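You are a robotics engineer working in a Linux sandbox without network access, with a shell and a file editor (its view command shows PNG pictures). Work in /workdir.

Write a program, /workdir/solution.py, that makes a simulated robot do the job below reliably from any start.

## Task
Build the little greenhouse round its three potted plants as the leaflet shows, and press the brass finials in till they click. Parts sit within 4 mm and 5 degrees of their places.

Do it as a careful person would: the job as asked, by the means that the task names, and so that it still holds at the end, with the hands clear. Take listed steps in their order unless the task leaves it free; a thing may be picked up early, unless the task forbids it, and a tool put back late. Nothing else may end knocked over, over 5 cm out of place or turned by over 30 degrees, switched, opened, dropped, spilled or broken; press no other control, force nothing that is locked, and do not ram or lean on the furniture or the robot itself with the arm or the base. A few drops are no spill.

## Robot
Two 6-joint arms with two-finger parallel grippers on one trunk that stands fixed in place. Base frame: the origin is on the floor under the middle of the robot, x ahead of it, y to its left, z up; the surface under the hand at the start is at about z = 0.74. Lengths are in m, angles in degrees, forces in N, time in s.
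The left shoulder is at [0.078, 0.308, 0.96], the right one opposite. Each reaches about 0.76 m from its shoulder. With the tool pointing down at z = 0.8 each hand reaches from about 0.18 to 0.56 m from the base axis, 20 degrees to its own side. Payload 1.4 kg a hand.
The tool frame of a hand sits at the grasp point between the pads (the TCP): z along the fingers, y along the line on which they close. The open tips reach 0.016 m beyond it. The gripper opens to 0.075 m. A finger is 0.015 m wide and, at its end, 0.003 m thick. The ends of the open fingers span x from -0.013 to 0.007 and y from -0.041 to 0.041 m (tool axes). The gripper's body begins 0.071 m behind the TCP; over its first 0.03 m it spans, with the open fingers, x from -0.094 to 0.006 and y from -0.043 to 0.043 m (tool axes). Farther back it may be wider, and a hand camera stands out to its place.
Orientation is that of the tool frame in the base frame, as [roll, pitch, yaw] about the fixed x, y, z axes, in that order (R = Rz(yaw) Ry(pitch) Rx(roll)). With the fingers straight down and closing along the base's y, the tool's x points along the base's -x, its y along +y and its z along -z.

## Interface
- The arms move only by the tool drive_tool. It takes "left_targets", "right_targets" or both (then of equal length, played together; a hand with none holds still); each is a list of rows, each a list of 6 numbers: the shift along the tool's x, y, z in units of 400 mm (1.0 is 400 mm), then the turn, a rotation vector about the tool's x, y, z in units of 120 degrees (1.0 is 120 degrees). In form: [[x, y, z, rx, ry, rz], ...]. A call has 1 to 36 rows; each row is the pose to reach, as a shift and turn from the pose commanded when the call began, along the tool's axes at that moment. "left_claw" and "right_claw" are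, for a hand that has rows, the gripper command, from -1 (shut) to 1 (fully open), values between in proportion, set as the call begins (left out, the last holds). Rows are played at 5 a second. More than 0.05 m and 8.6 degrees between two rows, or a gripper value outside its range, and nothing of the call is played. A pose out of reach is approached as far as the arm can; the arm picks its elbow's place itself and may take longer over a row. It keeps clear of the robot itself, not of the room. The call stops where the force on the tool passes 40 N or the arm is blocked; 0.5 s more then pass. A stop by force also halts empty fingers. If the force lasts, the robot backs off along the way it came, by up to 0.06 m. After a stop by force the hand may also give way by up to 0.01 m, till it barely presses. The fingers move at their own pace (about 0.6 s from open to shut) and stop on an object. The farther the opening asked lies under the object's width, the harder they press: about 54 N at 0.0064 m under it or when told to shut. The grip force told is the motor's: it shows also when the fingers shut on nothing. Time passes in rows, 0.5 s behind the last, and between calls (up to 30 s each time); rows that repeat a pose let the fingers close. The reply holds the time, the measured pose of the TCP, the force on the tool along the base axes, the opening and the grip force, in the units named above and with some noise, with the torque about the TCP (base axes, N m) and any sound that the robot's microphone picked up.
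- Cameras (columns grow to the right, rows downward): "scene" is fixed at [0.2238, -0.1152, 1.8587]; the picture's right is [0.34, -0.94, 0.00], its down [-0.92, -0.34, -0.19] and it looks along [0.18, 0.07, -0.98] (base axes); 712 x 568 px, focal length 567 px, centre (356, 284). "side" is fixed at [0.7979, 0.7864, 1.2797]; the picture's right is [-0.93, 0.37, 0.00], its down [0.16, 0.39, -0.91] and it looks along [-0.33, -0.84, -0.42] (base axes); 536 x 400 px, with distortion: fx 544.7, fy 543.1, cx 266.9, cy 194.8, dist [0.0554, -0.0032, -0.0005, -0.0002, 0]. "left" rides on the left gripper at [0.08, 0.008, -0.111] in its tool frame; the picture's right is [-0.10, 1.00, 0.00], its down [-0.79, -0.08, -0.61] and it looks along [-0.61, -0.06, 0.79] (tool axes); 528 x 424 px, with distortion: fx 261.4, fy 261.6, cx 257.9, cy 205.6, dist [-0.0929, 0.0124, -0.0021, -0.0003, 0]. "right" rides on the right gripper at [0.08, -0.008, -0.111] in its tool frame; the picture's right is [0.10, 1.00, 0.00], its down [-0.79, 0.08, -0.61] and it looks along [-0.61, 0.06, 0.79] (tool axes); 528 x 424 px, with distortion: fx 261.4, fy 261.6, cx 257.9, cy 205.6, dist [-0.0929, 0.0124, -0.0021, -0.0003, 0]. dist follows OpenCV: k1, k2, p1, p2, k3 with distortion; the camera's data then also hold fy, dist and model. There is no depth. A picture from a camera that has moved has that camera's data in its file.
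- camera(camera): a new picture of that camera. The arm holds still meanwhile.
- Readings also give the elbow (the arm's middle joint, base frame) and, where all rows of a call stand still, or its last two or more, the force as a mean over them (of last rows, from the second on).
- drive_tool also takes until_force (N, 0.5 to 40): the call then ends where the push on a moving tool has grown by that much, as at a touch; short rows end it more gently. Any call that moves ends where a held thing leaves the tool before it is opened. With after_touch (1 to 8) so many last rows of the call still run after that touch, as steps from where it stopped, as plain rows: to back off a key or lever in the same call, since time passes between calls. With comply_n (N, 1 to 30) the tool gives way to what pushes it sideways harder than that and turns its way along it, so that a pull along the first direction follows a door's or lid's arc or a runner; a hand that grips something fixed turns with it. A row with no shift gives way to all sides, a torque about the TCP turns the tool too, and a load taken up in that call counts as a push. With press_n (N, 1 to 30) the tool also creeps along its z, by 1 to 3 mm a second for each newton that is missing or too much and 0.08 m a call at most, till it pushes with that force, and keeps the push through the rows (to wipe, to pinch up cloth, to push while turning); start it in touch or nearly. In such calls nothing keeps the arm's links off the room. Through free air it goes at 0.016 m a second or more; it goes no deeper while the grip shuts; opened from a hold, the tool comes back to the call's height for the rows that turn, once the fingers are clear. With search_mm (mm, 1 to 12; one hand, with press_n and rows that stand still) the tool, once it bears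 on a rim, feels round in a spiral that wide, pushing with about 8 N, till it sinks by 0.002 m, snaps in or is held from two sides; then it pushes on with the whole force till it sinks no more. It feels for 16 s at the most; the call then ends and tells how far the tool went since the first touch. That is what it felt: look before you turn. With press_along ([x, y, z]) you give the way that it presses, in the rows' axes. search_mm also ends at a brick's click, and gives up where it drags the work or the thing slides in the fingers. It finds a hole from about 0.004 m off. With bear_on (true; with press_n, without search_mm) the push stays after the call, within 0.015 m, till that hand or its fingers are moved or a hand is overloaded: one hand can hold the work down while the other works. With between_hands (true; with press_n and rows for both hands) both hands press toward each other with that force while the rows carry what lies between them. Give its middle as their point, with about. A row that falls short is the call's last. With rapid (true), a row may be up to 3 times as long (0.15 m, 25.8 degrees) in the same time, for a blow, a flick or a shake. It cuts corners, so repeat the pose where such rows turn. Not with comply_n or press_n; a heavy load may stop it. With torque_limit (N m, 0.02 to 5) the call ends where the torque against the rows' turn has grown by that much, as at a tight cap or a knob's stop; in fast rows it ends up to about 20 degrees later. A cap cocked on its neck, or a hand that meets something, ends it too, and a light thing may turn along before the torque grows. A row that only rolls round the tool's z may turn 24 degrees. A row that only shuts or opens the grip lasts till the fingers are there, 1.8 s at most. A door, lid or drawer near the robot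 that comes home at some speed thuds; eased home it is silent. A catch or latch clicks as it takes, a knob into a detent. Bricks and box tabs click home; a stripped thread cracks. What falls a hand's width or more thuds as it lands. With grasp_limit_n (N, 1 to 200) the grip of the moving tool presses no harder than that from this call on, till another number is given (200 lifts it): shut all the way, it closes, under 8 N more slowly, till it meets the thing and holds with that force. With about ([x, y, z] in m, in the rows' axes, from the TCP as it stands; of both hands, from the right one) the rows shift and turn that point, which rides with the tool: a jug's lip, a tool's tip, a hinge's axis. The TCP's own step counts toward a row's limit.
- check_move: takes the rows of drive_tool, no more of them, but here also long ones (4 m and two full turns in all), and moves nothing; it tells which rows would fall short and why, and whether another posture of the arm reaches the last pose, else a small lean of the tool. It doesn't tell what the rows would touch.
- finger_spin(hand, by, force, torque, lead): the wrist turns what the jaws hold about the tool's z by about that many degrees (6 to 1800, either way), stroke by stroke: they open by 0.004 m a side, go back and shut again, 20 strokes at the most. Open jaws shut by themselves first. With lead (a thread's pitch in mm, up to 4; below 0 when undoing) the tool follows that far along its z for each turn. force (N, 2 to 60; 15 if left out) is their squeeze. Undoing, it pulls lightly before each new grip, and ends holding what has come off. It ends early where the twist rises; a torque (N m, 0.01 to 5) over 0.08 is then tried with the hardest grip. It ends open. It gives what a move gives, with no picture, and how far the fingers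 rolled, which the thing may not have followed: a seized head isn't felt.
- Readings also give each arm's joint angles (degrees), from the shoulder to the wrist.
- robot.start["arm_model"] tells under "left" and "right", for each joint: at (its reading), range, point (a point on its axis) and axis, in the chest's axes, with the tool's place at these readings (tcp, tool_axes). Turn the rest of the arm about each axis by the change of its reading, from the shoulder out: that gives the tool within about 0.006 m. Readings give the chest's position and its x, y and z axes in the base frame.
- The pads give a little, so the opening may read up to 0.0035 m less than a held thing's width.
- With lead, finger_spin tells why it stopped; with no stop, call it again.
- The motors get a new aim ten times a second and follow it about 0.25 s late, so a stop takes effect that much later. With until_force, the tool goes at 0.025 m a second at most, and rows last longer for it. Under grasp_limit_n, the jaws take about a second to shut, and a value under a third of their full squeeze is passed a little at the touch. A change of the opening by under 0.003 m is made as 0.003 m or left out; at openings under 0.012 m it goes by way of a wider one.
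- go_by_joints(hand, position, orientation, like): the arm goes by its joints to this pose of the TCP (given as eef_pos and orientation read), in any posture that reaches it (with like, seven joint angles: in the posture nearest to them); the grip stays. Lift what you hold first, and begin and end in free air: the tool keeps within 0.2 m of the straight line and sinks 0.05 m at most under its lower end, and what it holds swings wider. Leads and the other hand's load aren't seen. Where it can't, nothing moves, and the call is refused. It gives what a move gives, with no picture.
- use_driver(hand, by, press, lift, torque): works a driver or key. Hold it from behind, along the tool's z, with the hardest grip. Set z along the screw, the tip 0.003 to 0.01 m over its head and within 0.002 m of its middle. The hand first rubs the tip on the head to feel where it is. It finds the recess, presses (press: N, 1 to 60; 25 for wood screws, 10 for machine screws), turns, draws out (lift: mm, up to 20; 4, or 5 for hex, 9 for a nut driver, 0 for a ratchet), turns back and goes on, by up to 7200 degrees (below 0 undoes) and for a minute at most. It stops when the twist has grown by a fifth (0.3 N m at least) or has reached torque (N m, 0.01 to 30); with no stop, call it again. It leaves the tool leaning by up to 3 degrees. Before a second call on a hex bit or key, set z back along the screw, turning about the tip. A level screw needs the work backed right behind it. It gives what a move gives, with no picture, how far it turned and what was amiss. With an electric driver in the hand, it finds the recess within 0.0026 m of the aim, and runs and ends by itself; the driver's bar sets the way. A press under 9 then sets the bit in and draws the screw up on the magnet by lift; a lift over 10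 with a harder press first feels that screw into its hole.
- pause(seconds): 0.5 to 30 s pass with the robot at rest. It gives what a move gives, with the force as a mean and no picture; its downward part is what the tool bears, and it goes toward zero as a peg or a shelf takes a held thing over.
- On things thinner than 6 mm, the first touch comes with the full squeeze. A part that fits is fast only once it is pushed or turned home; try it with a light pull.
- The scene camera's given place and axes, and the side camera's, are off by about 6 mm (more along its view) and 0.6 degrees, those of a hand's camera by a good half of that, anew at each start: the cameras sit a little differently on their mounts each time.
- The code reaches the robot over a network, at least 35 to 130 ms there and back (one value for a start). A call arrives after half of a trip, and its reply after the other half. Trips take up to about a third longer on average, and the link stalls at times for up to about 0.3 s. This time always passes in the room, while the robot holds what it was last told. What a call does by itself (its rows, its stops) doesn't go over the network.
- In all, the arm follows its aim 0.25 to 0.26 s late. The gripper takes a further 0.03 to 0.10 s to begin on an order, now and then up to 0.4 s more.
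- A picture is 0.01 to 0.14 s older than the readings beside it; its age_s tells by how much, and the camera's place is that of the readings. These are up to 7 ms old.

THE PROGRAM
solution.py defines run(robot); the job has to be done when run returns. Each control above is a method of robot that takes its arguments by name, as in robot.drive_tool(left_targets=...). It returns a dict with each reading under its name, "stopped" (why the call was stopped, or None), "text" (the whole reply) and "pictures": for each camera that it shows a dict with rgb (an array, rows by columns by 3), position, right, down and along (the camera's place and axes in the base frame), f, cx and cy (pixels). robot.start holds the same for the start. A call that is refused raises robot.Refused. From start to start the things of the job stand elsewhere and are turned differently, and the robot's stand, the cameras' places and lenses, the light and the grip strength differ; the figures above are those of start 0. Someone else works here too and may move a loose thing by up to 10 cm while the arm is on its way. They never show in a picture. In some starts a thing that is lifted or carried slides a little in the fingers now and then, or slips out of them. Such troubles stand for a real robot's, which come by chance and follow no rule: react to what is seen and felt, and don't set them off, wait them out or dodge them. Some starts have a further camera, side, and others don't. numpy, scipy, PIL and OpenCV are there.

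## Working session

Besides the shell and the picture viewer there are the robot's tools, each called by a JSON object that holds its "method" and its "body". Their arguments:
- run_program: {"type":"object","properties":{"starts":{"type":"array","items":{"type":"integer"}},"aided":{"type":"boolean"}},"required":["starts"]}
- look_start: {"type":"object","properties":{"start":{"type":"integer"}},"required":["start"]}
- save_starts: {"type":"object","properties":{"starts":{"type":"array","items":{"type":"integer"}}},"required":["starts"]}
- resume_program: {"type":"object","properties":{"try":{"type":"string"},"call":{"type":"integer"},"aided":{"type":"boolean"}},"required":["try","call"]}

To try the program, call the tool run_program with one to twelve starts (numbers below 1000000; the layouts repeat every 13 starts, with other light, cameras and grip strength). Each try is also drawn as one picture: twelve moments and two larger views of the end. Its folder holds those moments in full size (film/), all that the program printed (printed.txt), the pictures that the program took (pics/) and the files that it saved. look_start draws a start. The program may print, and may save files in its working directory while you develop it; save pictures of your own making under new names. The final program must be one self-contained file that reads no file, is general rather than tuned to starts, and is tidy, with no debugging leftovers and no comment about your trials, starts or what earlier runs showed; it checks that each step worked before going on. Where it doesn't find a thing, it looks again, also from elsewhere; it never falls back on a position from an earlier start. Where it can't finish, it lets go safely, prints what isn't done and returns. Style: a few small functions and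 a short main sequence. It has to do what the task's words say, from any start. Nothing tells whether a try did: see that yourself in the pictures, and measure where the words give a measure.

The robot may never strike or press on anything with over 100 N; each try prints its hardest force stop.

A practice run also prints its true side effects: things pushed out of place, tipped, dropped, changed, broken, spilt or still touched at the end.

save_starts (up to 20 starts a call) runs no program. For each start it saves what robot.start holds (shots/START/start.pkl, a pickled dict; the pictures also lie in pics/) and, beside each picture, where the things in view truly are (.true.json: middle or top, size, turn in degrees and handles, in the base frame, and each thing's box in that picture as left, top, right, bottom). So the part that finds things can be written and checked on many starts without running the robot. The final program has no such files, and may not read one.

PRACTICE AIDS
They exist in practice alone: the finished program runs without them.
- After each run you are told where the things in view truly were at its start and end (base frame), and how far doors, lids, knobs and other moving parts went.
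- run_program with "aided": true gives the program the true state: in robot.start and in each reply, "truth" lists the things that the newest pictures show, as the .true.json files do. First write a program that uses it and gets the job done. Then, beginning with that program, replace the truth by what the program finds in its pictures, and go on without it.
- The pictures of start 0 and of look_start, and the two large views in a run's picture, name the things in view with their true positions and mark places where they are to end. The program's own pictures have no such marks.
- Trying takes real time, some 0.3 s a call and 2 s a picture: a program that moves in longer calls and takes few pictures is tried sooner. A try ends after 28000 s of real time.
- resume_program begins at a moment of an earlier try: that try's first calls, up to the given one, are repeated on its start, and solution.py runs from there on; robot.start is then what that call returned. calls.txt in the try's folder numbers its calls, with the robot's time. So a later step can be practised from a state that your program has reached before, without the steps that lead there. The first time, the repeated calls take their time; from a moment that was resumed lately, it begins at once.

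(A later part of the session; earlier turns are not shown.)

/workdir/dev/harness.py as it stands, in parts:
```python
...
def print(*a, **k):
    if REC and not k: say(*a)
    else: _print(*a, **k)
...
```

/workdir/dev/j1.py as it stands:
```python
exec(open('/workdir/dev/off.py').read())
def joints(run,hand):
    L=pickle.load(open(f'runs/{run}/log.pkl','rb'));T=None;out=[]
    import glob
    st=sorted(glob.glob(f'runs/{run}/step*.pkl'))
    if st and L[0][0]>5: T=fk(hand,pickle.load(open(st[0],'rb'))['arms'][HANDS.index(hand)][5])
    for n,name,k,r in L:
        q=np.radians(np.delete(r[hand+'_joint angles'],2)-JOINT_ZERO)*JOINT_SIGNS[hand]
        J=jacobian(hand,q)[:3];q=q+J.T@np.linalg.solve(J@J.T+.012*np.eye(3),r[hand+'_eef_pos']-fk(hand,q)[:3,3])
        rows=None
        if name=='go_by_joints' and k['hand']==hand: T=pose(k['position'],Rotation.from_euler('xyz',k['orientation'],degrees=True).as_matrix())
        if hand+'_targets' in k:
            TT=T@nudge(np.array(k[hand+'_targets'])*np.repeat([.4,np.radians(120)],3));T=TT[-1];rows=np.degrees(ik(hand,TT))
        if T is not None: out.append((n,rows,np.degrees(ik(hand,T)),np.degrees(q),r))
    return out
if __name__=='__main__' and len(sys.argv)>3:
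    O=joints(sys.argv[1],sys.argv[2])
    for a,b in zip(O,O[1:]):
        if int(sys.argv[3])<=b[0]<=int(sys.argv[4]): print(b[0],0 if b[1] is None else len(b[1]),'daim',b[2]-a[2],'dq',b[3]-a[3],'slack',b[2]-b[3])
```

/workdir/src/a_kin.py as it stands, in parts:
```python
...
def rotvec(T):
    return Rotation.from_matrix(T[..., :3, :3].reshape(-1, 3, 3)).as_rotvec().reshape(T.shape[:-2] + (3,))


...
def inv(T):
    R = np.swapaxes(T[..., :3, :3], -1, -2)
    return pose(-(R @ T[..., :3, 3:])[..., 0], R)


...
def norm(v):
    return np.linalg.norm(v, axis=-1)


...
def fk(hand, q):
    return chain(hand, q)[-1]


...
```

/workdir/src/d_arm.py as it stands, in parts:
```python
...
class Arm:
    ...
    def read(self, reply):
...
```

View /tmp/a.jpg

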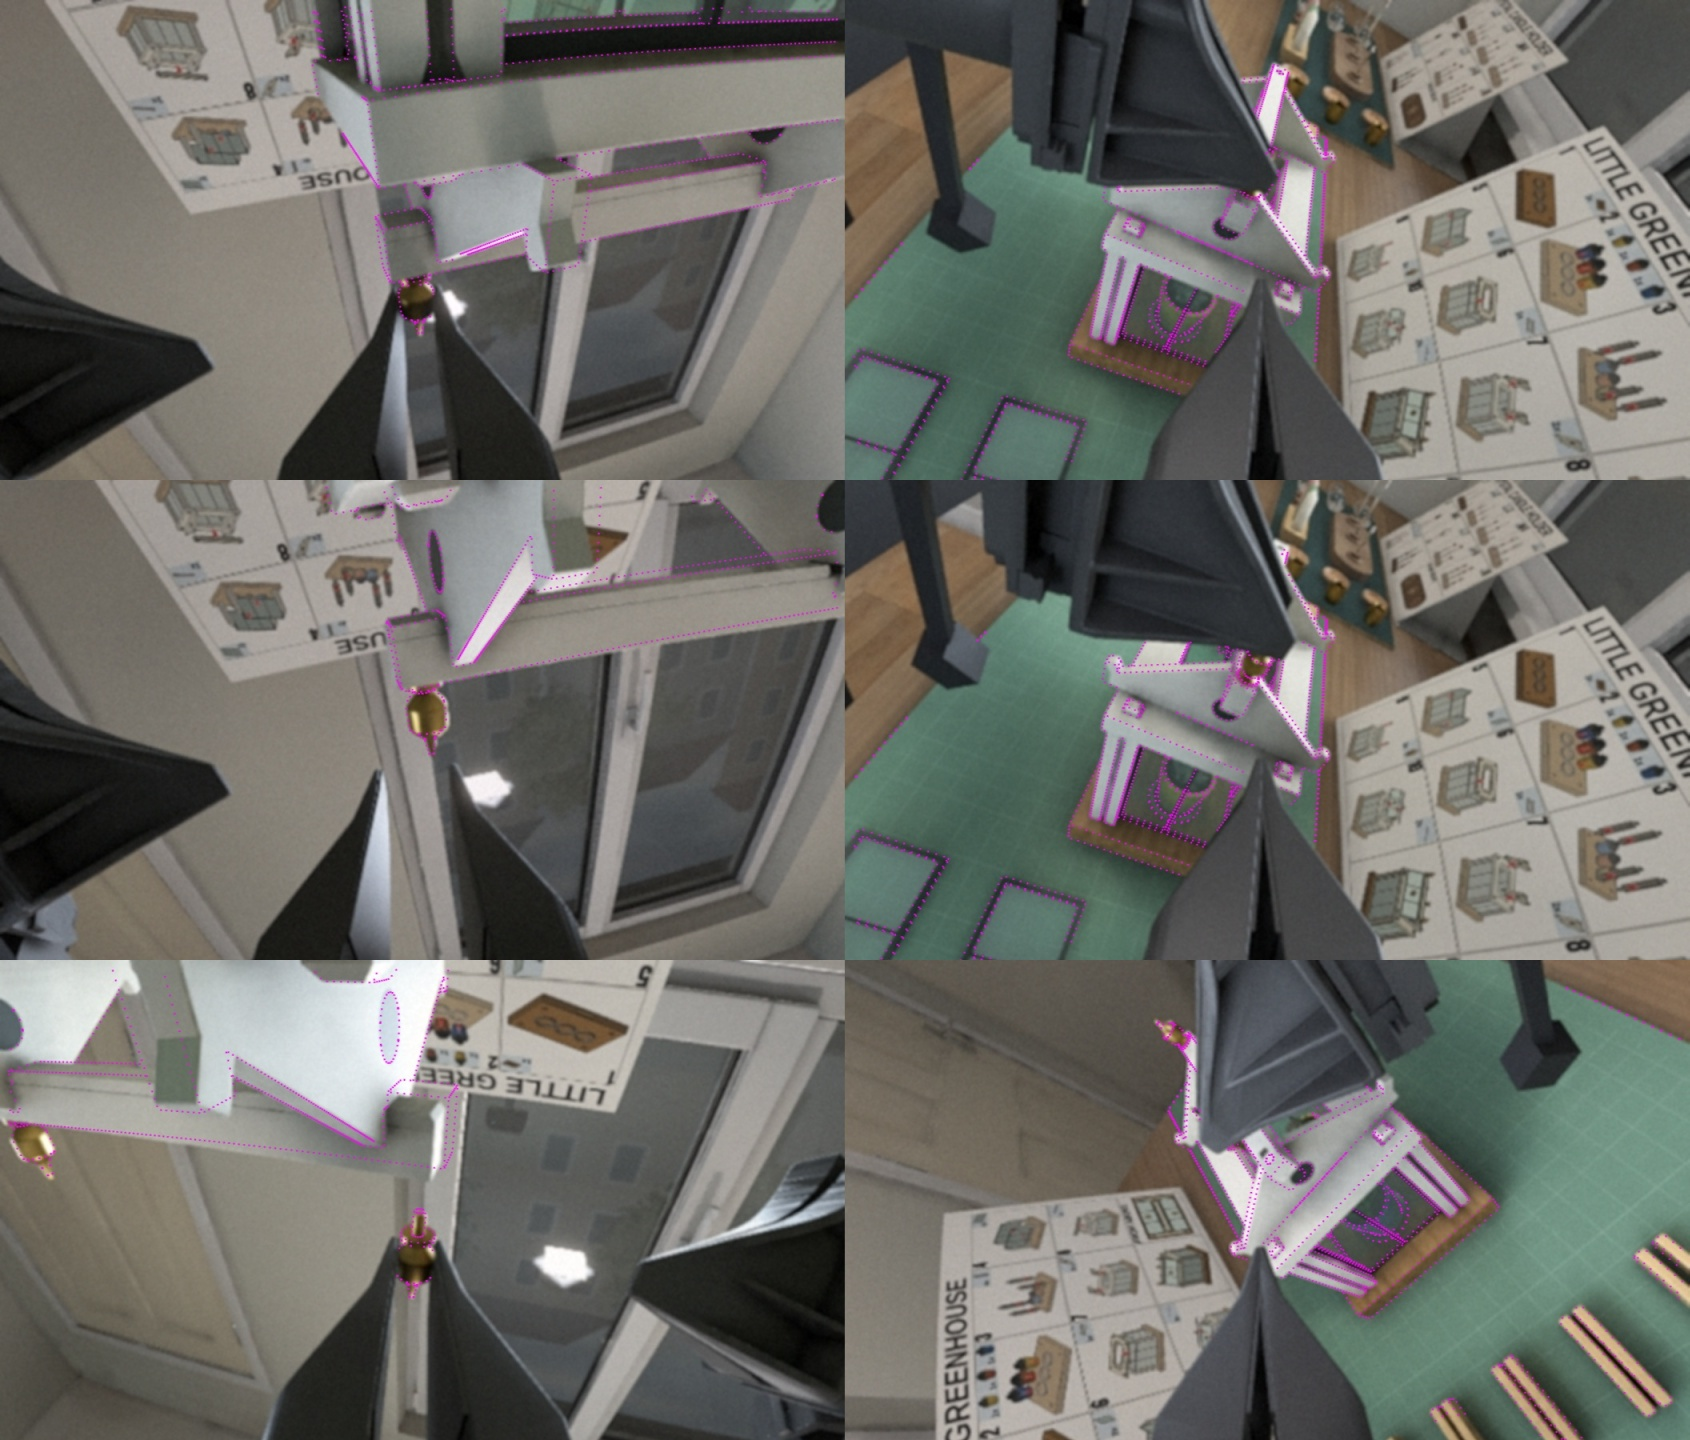

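```bash
cd /workdir && python dev/j1.py 020_start1 right 764 785 | cut -c1-200; python -c "
import pickle,numpy as np,re
L=pickle.load(open('runs/020_start1/log.pkl','rb'))
for n,name,k,r in L:
    if n in (764,768,769,770,775,781,813,832,834,836,837,847,858,860,870,900,917,949,953,954,955,956): print(n,r['right_eef_pos'],r['right_force'],r['right_torque'],r['right_joint angles'],r['left_eef_pos'])
import pickle
s=pickle.load(open('shots/1/start.pkl','rb')); print([(j['at'],j['range']) for j in s['arm_model']['right']['joints']] if 'joints' in s['arm_model']['right'] else s['arm_model']['right'])
"
```

```text
764 32 daim [  0.54   9.15   0.49 -94.46 -78.46  64.21] dq [   0.33    8.26   -1.35 -101.86  -75.93   54.9 ] slack [-0.22 -0.98 -1.92 11.06 -1.05  9.12]
765 0 daim [0. 0. 0. 0. 0. 0.] dq [ 0.03  0.03  0.05 -0.12 -0.09  0.1 ] slack [-0.25 -1.01 -1.97 11.18 -0.97  9.01]
768 2 daim [ -0.84   3.42   0.69 -10.01  -0.14  -3.67] dq [-0.38  3.56  0.32 -8.59  0.01 -1.8 ] slack [-0.71 -1.14 -1.6   9.76 -1.11  7.14]
769 2 daim [-0.11 -1.2  -1.86 -3.46 -0.85 -3.34] dq [-0.05 -0.02 -0.5  -2.6  -0.4  -2.6 ] slack [-0.78 -2.32 -2.96  8.9  -1.56  6.4 ]
770 2 daim [-0.13  1.31 -0.09 -0.87 -0.34 -0.59] dq [-0.06  0.05 -0.49 -2.71 -0.44 -1.81] slack [-0.85 -1.06 -2.56 10.74 -1.46  7.62]
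771 2 daim [-0.07  0.03  1.3   0.57 -0.58  0.1 ] dq [-0.09  0.37  0.07 -0.59 -0.55 -0.89] slack [-0.83 -1.4  -1.34 11.89 -1.49  8.61]
772 2 daim [ 0.12  0.37  0.04 -0.99  2.22 -0.46] dq [ 0.    0.18 -0.1  -0.3   0.4  -0.  ] slack [-0.71 -1.21 -1.19 11.2   0.33  8.15]
773 2 daim [ 0.26  0.18 -0.07 -0.38 -2.21 -0.19] dq [ 0.06  0.46  0.1  -0.51 -0.31 -0.3 ] slack [-0.51 -1.49 -1.36 11.33 -1.57  8.27]
774 2 daim [ 0.16 -1.    0.06 -0.68  0.01 -0.21] dq [ 0.14 -0.06  0.   -0.89 -0.09 -0.4 ] slack [-0.5  -2.43 -1.31 11.54 -1.47  8.45]
775 2 daim [-0.03 -0.4   0.    1.11 -0.13  0.83] dq [-0.   -0.03 -0.01  0.09 -0.   -0.  ] slack [-0.53 -2.81 -1.29 12.56 -1.6   9.28]
776 2 daim [ 0.   -0.29 -0.01  0.02 -0.07  0.01] dq [-0.03 -0.05 -0.08  0.21 -0.09  0.6 ] slack [-0.5  -3.06 -1.22 12.36 -1.57  8.68]
777 2 daim [ 0.01 -0.24 -0.05 -0.07 -0.04 -0.08] dq [ 0.03  0.05  0.05 -0.51 -0.38 -0.9 ] slack [-0.53 -3.35 -1.32 12.8  -1.23  9.5 ]
778 2 daim [-0.01 -0.43 -1.45  0.93  2.    1.11] dq [ 0.01  0.   -0.56  1.1   0.47  1.49] slack [-0.54 -3.78 -2.21 12.63  0.3   9.12]
779 2 daim [-0.   -0.3   1.09  0.67 -2.39 -0.33] dq [ 0.02 -0.12  0.06  0.59 -0.57  0.41] slack [-0.56 -3.96 -1.18 12.7  -1.51  8.39]
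780 2 daim [-0.   -0.15  1.59  0.06  2.24  0.77] dq [0.01 0.02 1.29 0.01 0.24 0.38] slack [-0.57 -4.13 -0.88 12.76  0.49  8.78]
781 2 daim [-0.   -0.04 -2.53  0.14  0.08  0.13] dq [-0.01  0.01 -0.74  1.    0.03  0.61] slack [-0.57 -4.18 -2.67 11.9   0.54  8.3 ]
784 2 daim [ 0.   -0.   -0.38 -0.87  0.02 -0.54] dq [-0.01 -0.02 -0.23 -0.21  0.22 -0.2 ] slack [-0.55 -4.17 -2.82 11.23  0.34  7.95]
785 2 daim [ 0.    0.07 -0.01 -0.66  0.22 -0.5 ] dq [-0.02  0.   -0.27  0.    0.48 -0.11] slack [-0.53 -4.1  -2.56 10.57  0.08  7.56]
764 [0.4483, 0.0652, 0.9807] [-0.5, 0.2, 0.2] [-0.09, 0.01, 0.02] [60.8, 39.6, 0.0, 102.0, -59.5, 163.9, -5.5] [0.2323, 0.5453, 1.0574]
768 [0.4517, 0.0641, 0.9663] [-0.9, -0.5, 1.0] [-0.02, 0.04, 0.0] [60.5, 43.2, 0.0, 102.4, -68.2, 164.0, -7.2] [0.4779, 0.1475, 0.9758]
769 [0.4523, 0.0627, 0.9742] [-0.2, -1.2, -0.4] [0.01, 0.02, 0.03] [60.4, 43.2, 0.0, 101.9, -70.8, 164.4, -9.8] [0.4779, 0.1475, 0.9758]
770 [0.4529, 0.0614, 0.9815] [-1.2, -3.8, 1.3] [-0.01, -0.02, 0.07] [60.4, 43.3, 0.0, 101.4, -73.5, 164.8, -11.6] [0.478, 0.1474, 0.9759]
775 [0.4516, 0.0599, 0.977] [0.7, 0.6, 0.3] [-0.03, -0.04, 0.03] [60.5, 44.2, 0.0, 101.5, -75.7, 165.4, -13.2] [0.4782, 0.1473, 0.9759]
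781 [0.4515, 0.0609, 0.9727] [-0.8, -0.9, -2.4] [0.01, 0.0, -0.06] [60.5, 44.1, 0.0, 101.5, -73.3, 165.7, -10.6] [0.4783, 0.1471, 0.976]
813 [0.4521, 0.0613, 0.9774] [0.9, 2.8, -1.9] [-0.03, -0.02, -0.03] [60.5, 43.5, 0.0, 101.6, -73.4, 165.3, -10.5] [0.4793, 0.1467, 0.976]
832 [0.4537, 0.0619, 0.9614] [-1.5, -4.1, 2.4] [-0.01, 0.06, -0.04] [60.3, 47.2, 0.0, 101.9, -80.7, 163.7, -14.4] [0.4795, 0.1467, 0.9757]
834 [0.4542, 0.0618, 0.9616] [-1.9, -3.8, 2.3] [-0.01, 0.06, -0.07] [60.2, 49.1, 0.0, 101.8, -87.8, 162.2, -18.3] [0.4795, 0.1466, 0.9757]
836 [0.4581, 0.0697, 0.9779] [-2.6, -4.0, 1.5] [0.01, 0.0, -0.02] [59.7, 38.7, 0.0, 100.6, -50.4, 162.1, 5.1] [0.4796, 0.1466, 0.9756]
837 [0.4515, 0.0581, 0.9759] [0.4, -1.1, 1.1] [0.01, 0.04, 0.04] [60.0, 38.6, 0.0, 102.2, -53.4, 165.4, 2.5] [0.4796, 0.1465, 0.9756]
847 [0.4545, 0.063, 0.9635] [0.7, 1.3, -2.1] [-0.02, 0.03, 0.04] [60.0, 40.5, 0.0, 100.8, -51.5, 164.9, 4.0] [0.4797, 0.1464, 0.9755]
858 [0.4549, 0.0619, 0.952] [-1.3, -0.3, 0.2] [-0.06, 0.02, -0.02] [59.8, 41.2, 0.0, 100.9, -48.9, 164.9, 6.1] [0.4798, 0.1464, 0.9753]
860 [0.4548, 0.0609, 0.954] [-2.7, -2.7, 0.4] [0.0, 0.03, -0.03] [59.9, 42.1, 0.0, 101.6, -55.6, 165.3, 3.1] [0.4798, 0.1463, 0.9753]
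870 [0.4541, 0.0653, 0.9567] [0.2, 0.6, 2.8] [-0.12, -0.01, -0.02] [60.1, 42.1, 0.0, 102.0, -57.6, 164.2, 2.8] [0.48, 0.1461, 0.9751]
900 [0.4583, 0.0669, 0.9512] [-2.4, -4.0, 1.1] [-0.09, -0.01, -0.02] [59.6, 42.4, 0.0, 100.9, -53.7, 163.2, 3.9] [0.4802, 0.1457, 0.9746]
917 [0.4575, 0.0598, 0.9561] [-2.5, -3.8, 2.2] [0.02, -0.06, 0.03] [59.6, 42.2, 0.0, 100.7, -54.7, 165.4, 1.3] [0.4802, 0.1455, 0.9745]
949 [0.458, 0.0671, 0.9512] [-2.3, -3.4, 3.2] [-0.04, -0.02, 0.0] [59.8, 43.1, 0.0, 101.1, -57.1, 163.6, 2.8] [0.4802, 0.1454, 0.9746]
953 [0.4565, 0.0648, 0.9477] [-0.4, 0.2, 9.0] [-0.04, -0.05, -0.02] [59.8, 43.2, 0.0, 101.6, -57.1, 163.6, 1.4] [0.4802, 0.1454, 0.9746]
954 [0.4558, 0.0653, 0.9444] [-1.1, 0.7, 13.8] [-0.18, -0.11, -0.04] [59.8, 43.3, 0.0, 102.1, -57.2, 162.9, 1.2] [0.4802, 0.1454, 0.9746]
955 [0.4552, 0.0666, 0.9399] [-1.9, 0.7, 18.2] [-0.21, -0.12, -0.03] [59.9, 43.6, 0.0, 102.9, -58.4, 161.5, -0.3] [0.4802, 0.1454, 0.9746]
956 [0.4552, 0.0704, 0.9368] [-2.1, 2.1, 23.5] [-0.44, -0.17, -0.05] [59.9, 43.9, 0.0, 103.2, -58.4, 159.8, -0.9] [0.4802, 0.1454, 0.9746]
{'at': [27.68, 9.95, 0.0, 96.41, 73.43, 89.31, 27.11], 'range': [[-148.0, 173.0], [-88.0, 118.0], [0.0, 0.0], [2.0, 175.0], [-88.0, 88.0], [2.0, 178.0], [-118.0, 118.0]], 'point': [[0.06, -0.3, -0.0409], [0.0777, -0.2907, 0.0], [0.0777, -0.2907, 0.0], [0.1181, -0.2695, 0.26], [0.3412, -0.1524, 0.2486], [0.3765, -0.134, 0.1748], [0.3414, -0.1519, 0.1393]], 'axis': [[0.0, 0.0, 1.0], [-0.4645, 0.8856, 0.0], [0.0, 0.0, 0.0], [-0.4645, 0.8856, 0.0], [-0.4645, 0.8856, 0.0], [-0.8855, -0.4645, -0.0037], [-0.0023, 0.0124, -0.9999]], 'slides': [False, False, False, False, False, False, False], 'tcp': [0.2971, -0.1507, 0.0084], 'tool_axes': [[-0.9999, -0.01, 0.0021], [-0.01, 0.9999, 0.0124], [-0.0023, 0.0124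, -0.9999]]}
```

```bash
cd /workdir && python dev/j1.py 020_start1 right 832 866 | cut -c1-200;  python dev/j1.py 020_start1 left 701 720 | cut -c1-200
```

```text
832 9 daim [ 0.01  6.91 -0.01 -9.68  0.53 -6.18] dq [ 0.01  3.89  0.05 -8.1   0.83 -4.89] slack [-0.49 -0.83 -1.55  9.9  -0.25  6.56]
833 5 daim [-0.    2.25  0.03 -8.1   0.83 -4.85] dq [-0.06  1.85 -0.04 -6.99  1.37 -3.81] slack [-0.43 -0.43 -1.47  8.78 -0.79  5.51]
834 6 daim [ 0.01  2.11 -0.03 -6.99  1.37 -3.81] dq [-0.01  0.05 -0.04 -0.11  0.11 -0.1 ] slack [-0.4   1.63 -1.46  1.9   0.47  1.8 ]
835 29 daim [ -0.56 -10.26  -2.02  37.25  -4.34  24.22] dq [-0.51 -9.08 -1.29 34.9  -3.41 22.3 ] slack [-0.45  0.45 -2.19  4.25 -0.45  3.73]
836 21 daim [-0.08 -0.02 -0.32  1.62  4.31 -0.01] dq [-0.03 -1.27  0.1   2.5   3.51  1.1 ] slack [-0.5   1.69 -2.62  3.36  0.35  2.61]
837 5 daim [ 0.92 -0.11  3.4  -4.82 -4.31 -3.76] dq [ 0.36 -0.13  1.6  -3.   -3.31 -2.6 ] slack [ 0.06  1.72 -0.82  1.55 -0.65  1.46]
840 2 daim [ 0.04  0.45 -0.69 -2.99  5.    0.25] dq [ 0.02  0.71  0.14 -2.59  3.57 -0.51] slack [ 0.07  1.45 -1.65  1.15  0.78  2.21]
841 2 daim [ 0.08  0.53  0.15  0.64 -4.34 -0.51] dq [ 0.08  0.26 -0.02  0.09 -2.7  -0.1 ] slack [ 0.08  1.72 -1.49  1.7  -0.86  1.81]
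842 2 daim [-0.64 -0.01 -0.02  3.34  4.2   2.8 ] dq [-0.24  0.2   0.01  1.2   2.59  1.4 ] slack [-0.32  1.5  -1.52  3.84  0.74  3.21]
843 2 daim [ 0.05  0.63  0.01 -4.83 -3.78 -4.6 ] dq [ 0.05  0.42  0.1  -2.7  -2.1  -2.9 ] slack [-0.32  1.71 -1.6   1.71 -0.94  1.51]
844 2 daim [-0.01 -2.76 -2.    5.75  1.55  4.4 ] dq [-0.04 -0.12 -1.63  4.49  0.12  3.01] slack [-0.29 -0.93 -1.98  2.98  0.49  2.91]
845 2 daim [ 0.01  3.03  0.74  1.22 -2.38 -1.47] dq [ 0.08  0.57  0.06  0.89 -1.39 -1.3 ] slack [-0.36  1.53 -1.31  3.31 -0.5   2.73]
846 2 daim [-0.02 -2.57  0.03  0.69  3.13  2.64] dq [-0.06 -0.04 -0.06  0.92  1.79  2.6 ] slack [-0.31 -1.01 -1.21  3.08  0.84  2.77]
847 2 daim [ 0.01 -0.   -0.03 -1.6  -3.02 -1.42] dq [ 0.03 -0.12  0.03 -0.4  -1.43 -0.71] slack [-0.33 -0.89 -1.27  1.88 -0.75  2.06]
850 2 daim [-0.01 -2.94  0.01 -0.21  1.33 -2.51] dq [-0.04 -2.19 -0.09 -0.5   0.   -2.6 ] slack [-0.29 -1.65 -1.17  2.16  0.57  2.15]
851 2 daim [ 0.01  5.34 -0.07 -0.5  -1.69  3.13] dq [-0.05  2.19  0.18 -1.01 -0.29  1.2 ] slack [-0.23  1.5  -1.42  2.67 -0.83  4.08]
852 2 daim [-0.01 -2.37  0.11  1.73  1.37  0.77] dq [ 0.02 -0.07 -0.1   0.5   0.22  1.4 ] slack [-0.26 -0.81 -1.21  3.89  0.32  3.45]
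853 2 daim [-0.   -0.01 -0.06  0.43  0.08 -1.86] dq [-0.08 -0.03 -0.03  1.79  0.01  0.  ] slack [-0.19 -0.79 -1.24  2.53  0.4   1.59]
854 2 daim [-0.06 -2.87 -0.02  1.75  0.    3.96] dq [ 0.06 -2.18 -0.07  0.61 -0.02  1.7 ] slack [-0.3  -1.48 -1.2   3.67  0.42  3.85]
855 2 daim [-0.01  4.84 -0.04  0.11 -0.01 -2.24] dq [-0.06  1.67  0.08  0.79  0.1   0.  ] slack [-0.25  1.69 -1.32  2.98  0.31  1.61]
856 2 daim [ 0.01 -2.34  0.05 -1.5   0.07  2.39] dq [ 0.04 -0.12 -0.04 -0.11 -0.08  1.41] slack [-0.28 -0.53 -1.24  1.59  0.46  2.6 ]
857 2 daim [-0.01 -0.03 -0.02  2.4  -0.03 -1.16] dq [-0.01  0.02 -0.04  0.32  0.06 -1.11] slack [-0.28 -0.57 -1.23  3.68  0.37  2.55]
858 6 daim [ 0.    3.77 -0.02 -2.07  0.02 -0.94] dq [-0.02  1.42  0.11  0.18  0.07  0.12] slack [-0.25  1.78 -1.36  1.43  0.32  1.5 ]
859 3 daim [ 0.69  1.14  2.24 -6.96  1.62 -4.17] dq [ 0.36  1.05  1.18 -7.09  1.12 -4.32] slack [ 0.08  1.86 -0.29  1.55  0.82  1.64]
860 19 daim [-0.9  -1.08 -2.75  3.27 -2.66  3.26] dq [-0.3  -0.16 -0.42  0.4  -1.57  1.31] slack [-0.52  0.94 -2.62  4.42 -0.27  3.59]
861 19 daim [-0.1   1.49  0.02 -0.11  2.66  0.  ] dq [-0.15  0.59 -0.49  0.2   1.79  0.5 ] slack [-0.47  1.85 -2.11  4.11  0.6   3.1 ]
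862 4 daim [ 1.   -4.9   2.72  0.45 -2.66 -0.16] dq [ 0.39 -1.28  1.06  0.8  -1.26 -0.49] slack [ 0.14 -1.78 -0.45  3.76 -0.79  3.43]
863 19 daim [-0.9   3.16 -2.79  0.    1.24  0.16] dq [-0.32  0.21 -0.74  0.69  0.33  0.81] slack [-0.44  1.17 -2.5   3.07  0.11  2.78]
864 20 daim [-0.1   1.42  0.01 -3.65 -1.24 -3.26] dq [-0.16  0.96 -0.49 -3.18 -0.79 -2.92] slack [-0.38  1.63 -2.    2.6  -0.33  2.45]
865 20 daim [0.12 0.16 0.03 3.42 2.66 3.26] dq [ 0.12 -0.2  -0.04  1.69  2.02  3.01] slack [-0.38  1.99 -1.94  4.33  0.31  2.7 ]
866 5 daim [ 0.89 -0.18  2.76  0.23 -2.66 -3.26] dq [ 0.5  -0.09  0.81  0.   -0.79 -2.5 ] slack [ 0.01  1.9   0.01  4.56 -1.56  1.94]
701 0 daim [0. 0. 0. 0. 0. 0.] dq [ 0.  -0.1 -0.1  0.1  0.   0.1] slack [ 0.01 -1.61 -0.87  0.65  0.05  0.19]
702 35 daim [-57.01  11.41  -7.31 -93.87  77.05 -81.24] dq [-56.58   8.59  -7.43 -91.01  76.5  -80.7 ] slack [-0.42  1.2  -0.75 -2.21  0.6  -0.35]
703 0 daim [0. 0. 0. 0. 0. 0.] dq [-0.05 -0.02  0.02 -1.29  0.02  0.01] slack [-0.36  1.22 -0.77 -0.92  0.58 -0.35]
706 2 daim [ 0.63  2.12  0.83  2.68  0.74 -3.17] dq [ 0.25  2.59 -0.06  0.11  0.44 -1.19] slack [ 0.02  0.75  0.12  1.66  0.89 -2.34]
707 2 daim [ 0.49 -3.   -0.06  1.13 -0.97 -0.79] dq [ 0.16 -0.1  -0.08  0.78 -0.17 -1.52] slack [ 0.35 -2.16  0.13  2.01  0.08 -1.61]
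708 2 daim [-0.53 -0.66 -0.08  2.24 -0.06 -2.11] dq [-0.13 -0.19  0.    1.5   0.01 -1.2 ] slack [-0.04 -2.62  0.05  2.75  0.01 -2.52]
709 2 daim [ 0.03 -0.46  0.    0.96  0.   -1.15] dq [ 0.06 -1.01 -0.06  2.01  0.03 -2.29] slack [-0.07 -2.08  0.11  1.7  -0.02 -1.37]
712 2 daim [ 0.64  1.53 -0.05 -1.34  0.01  1.17] dq [ 0.27  0.03  0.06 -0.21 -0.05  0.09] slack [ 0.3  -0.57 -0.    0.57  0.04 -0.28]
713 2 daim [-1.1   0.01  0.04 -0.13 -0.02  0.03] dq [-0.35 -0.02  0.02 -0.59  0.03  0.41] slack [-0.45 -0.54  0.01  1.03 -0.01 -0.66]
714 2 daim [ 0.56 -0.01  0.01  1.86 -1.22  0.29] dq [ 0.2   0.07  0.01  0.4  -0.53  0.19] slack [-0.09 -0.62  0.02  2.49 -0.7  -0.56]
715 2 daim [-0.04  0.03  0.   -1.96  2.04  0.19] dq [-0.04 -0.07 -0.04  0.59  0.31 -0.3 ] slack [-0.1  -0.51  0.06 -0.06  1.03 -0.07]
716 6 daim [ 0.01  2.95 -0.02  0.59 -1.01 -0.13] dq [-0.03  1.19  0.03  0.31 -0.08  0.11] slack [-0.06  1.25  0.01  0.22  0.1  -0.3 ]
717 3 daim [-0.57  0.76  2.23 -6.88 -1.25  3.35] dq [-0.2   0.84  1.2  -6.   -0.32  2.59] slack [-0.43  1.17  1.03 -0.67 -0.83  0.45]
718 3 daim [ 0.87  0.01 -0.01  3.07 -0.01 -2.51] dq [ 0.34  0.04  0.15  0.21 -0.13 -0.78] slack [ 0.11  1.14  0.88  2.2  -0.72 -1.27]
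719 2 daim [-0.47  0.   -0.   -0.    1.56  2.51] dq [-0.23 -0.02 -0.02  0.4   0.24  0.19] slack [-0.13  1.17  0.9   1.8   0.6   1.05]
720 2 daim [ 0.2  -1.83 -0.93 -1.27 -0.57 -1.37] dq [ 0.13 -0.11  0.04 -0.62 -0.14  0.39] slack [-0.06 -0.55 -0.07  1.14  0.17 -0.71]
```

```bash
cd /workdir && python -c "
import cv2,numpy as np
ims=[cv2.imread(f'/workdir/runs/020_start1/look{n:04d}.jpg') for n in (635,647)]
cv2.imwrite('/tmp/a.jpg',np.vstack(ims))"; cat > /tmp/t.py <<'E'
exec(open('/workdir/dev/j1.py').read().split("if __name__")[0])
for run,hand,ns in (('020_start1','left',range(723,728)),('020_start1','right',range(953,958)),('018_start1','left',(385,407,482,483))):
    for n,rows,aim,q,r in joints(run,hand):
        if n in ns:
            A,B=fk(hand,np.radians(aim)),fk(hand,np.radians(q)); print(n,aim-q,(A[:3,3]-B[:3,3])*1000,np.degrees(norm(rotvec(inv(A)@B))).round(1),r[hand+'_force'],bool(r['stopped']))
E
python /tmp/t.py
```

```text
723 [-0.05  2.9   2.17  5.66 -0.2  -0.65] [ -7.78  13.06 -48.26] 10.1 [0.0, -1.2, 6.0] False
724 [ 0.07  4.65  3.43  8.42 -0.6  -0.52] [-12.57  23.86 -75.14] 16.0 [-1.1, -0.8, 13.4] False
725 [ 0.05  6.62  4.43 12.46 -1.44 -0.93] [ -19.68   34.94 -104.4 ] 22.7 [0.9, -1.2, 19.2] False
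726 [ 0.13  8.48  5.36 15.97 -1.83 -1.15] [ -26.94   49.19 -129.74] 28.8 [-0.5, 0.9, 22.6] False
727 [ 0.16 10.75  6.78 19.36 -0.92 -1.36] [ -37.42   70.95 -159.68] 35.6 [-0.2, 0.5, 3.0] True
953 [-0.5   3.72  0.9   7.39  0.24  2.06] [ -2.77 -12.2  -52.07] 10.1 [-0.4, 0.2, 9.0] False
954 [-0.55  5.41  1.96 10.85 -0.3   1.7 ] [ -8.94 -24.53 -77.9 ] 16.6 [-1.1, 0.7, 13.8] False
955 [-0.59  6.88  2.78 15.48 -0.68  3.09] [ -15.98  -37.1  -102.53] 22.3 [-1.9, 0.7, 18.2] False
956 [-0.61  8.76  4.39 18.13 -0.81  2.6 ] [ -25.55  -54.07 -129.74] 28.9 [-2.1, 2.1, 23.5] False
957 [-0.57 11.43  4.57 24.64 -1.73  4.33] [ -36.06  -72.43 -164.92] 36.7 [-1.0, -2.4, 5.4] True
385 [-0.02  1.17  2.13 -3.32  0.64 -0.47] [  1.59   0.57 -17.76] 0.8 [1.3, 1.1, 9.0] False
407 [-0.02  1.25  1.28 -2.14  0.95  1.  ] [  2.95   1.63 -15.17] 1.4 [-0.4, 1.7, 5.7] False
482 [ 0.07  1.42 -0.85  0.18 -0.06  0.09] [ 1.46 -0.9  -8.9 ] 0.8 [0.7, -1.4, 1.7] False
483 [-0.06  1.96  1.33  4.78 -3.41 -0.16] [-22.81  12.34 -38.82] 8.7 [-0.3, -0.9, -1.9] True
```

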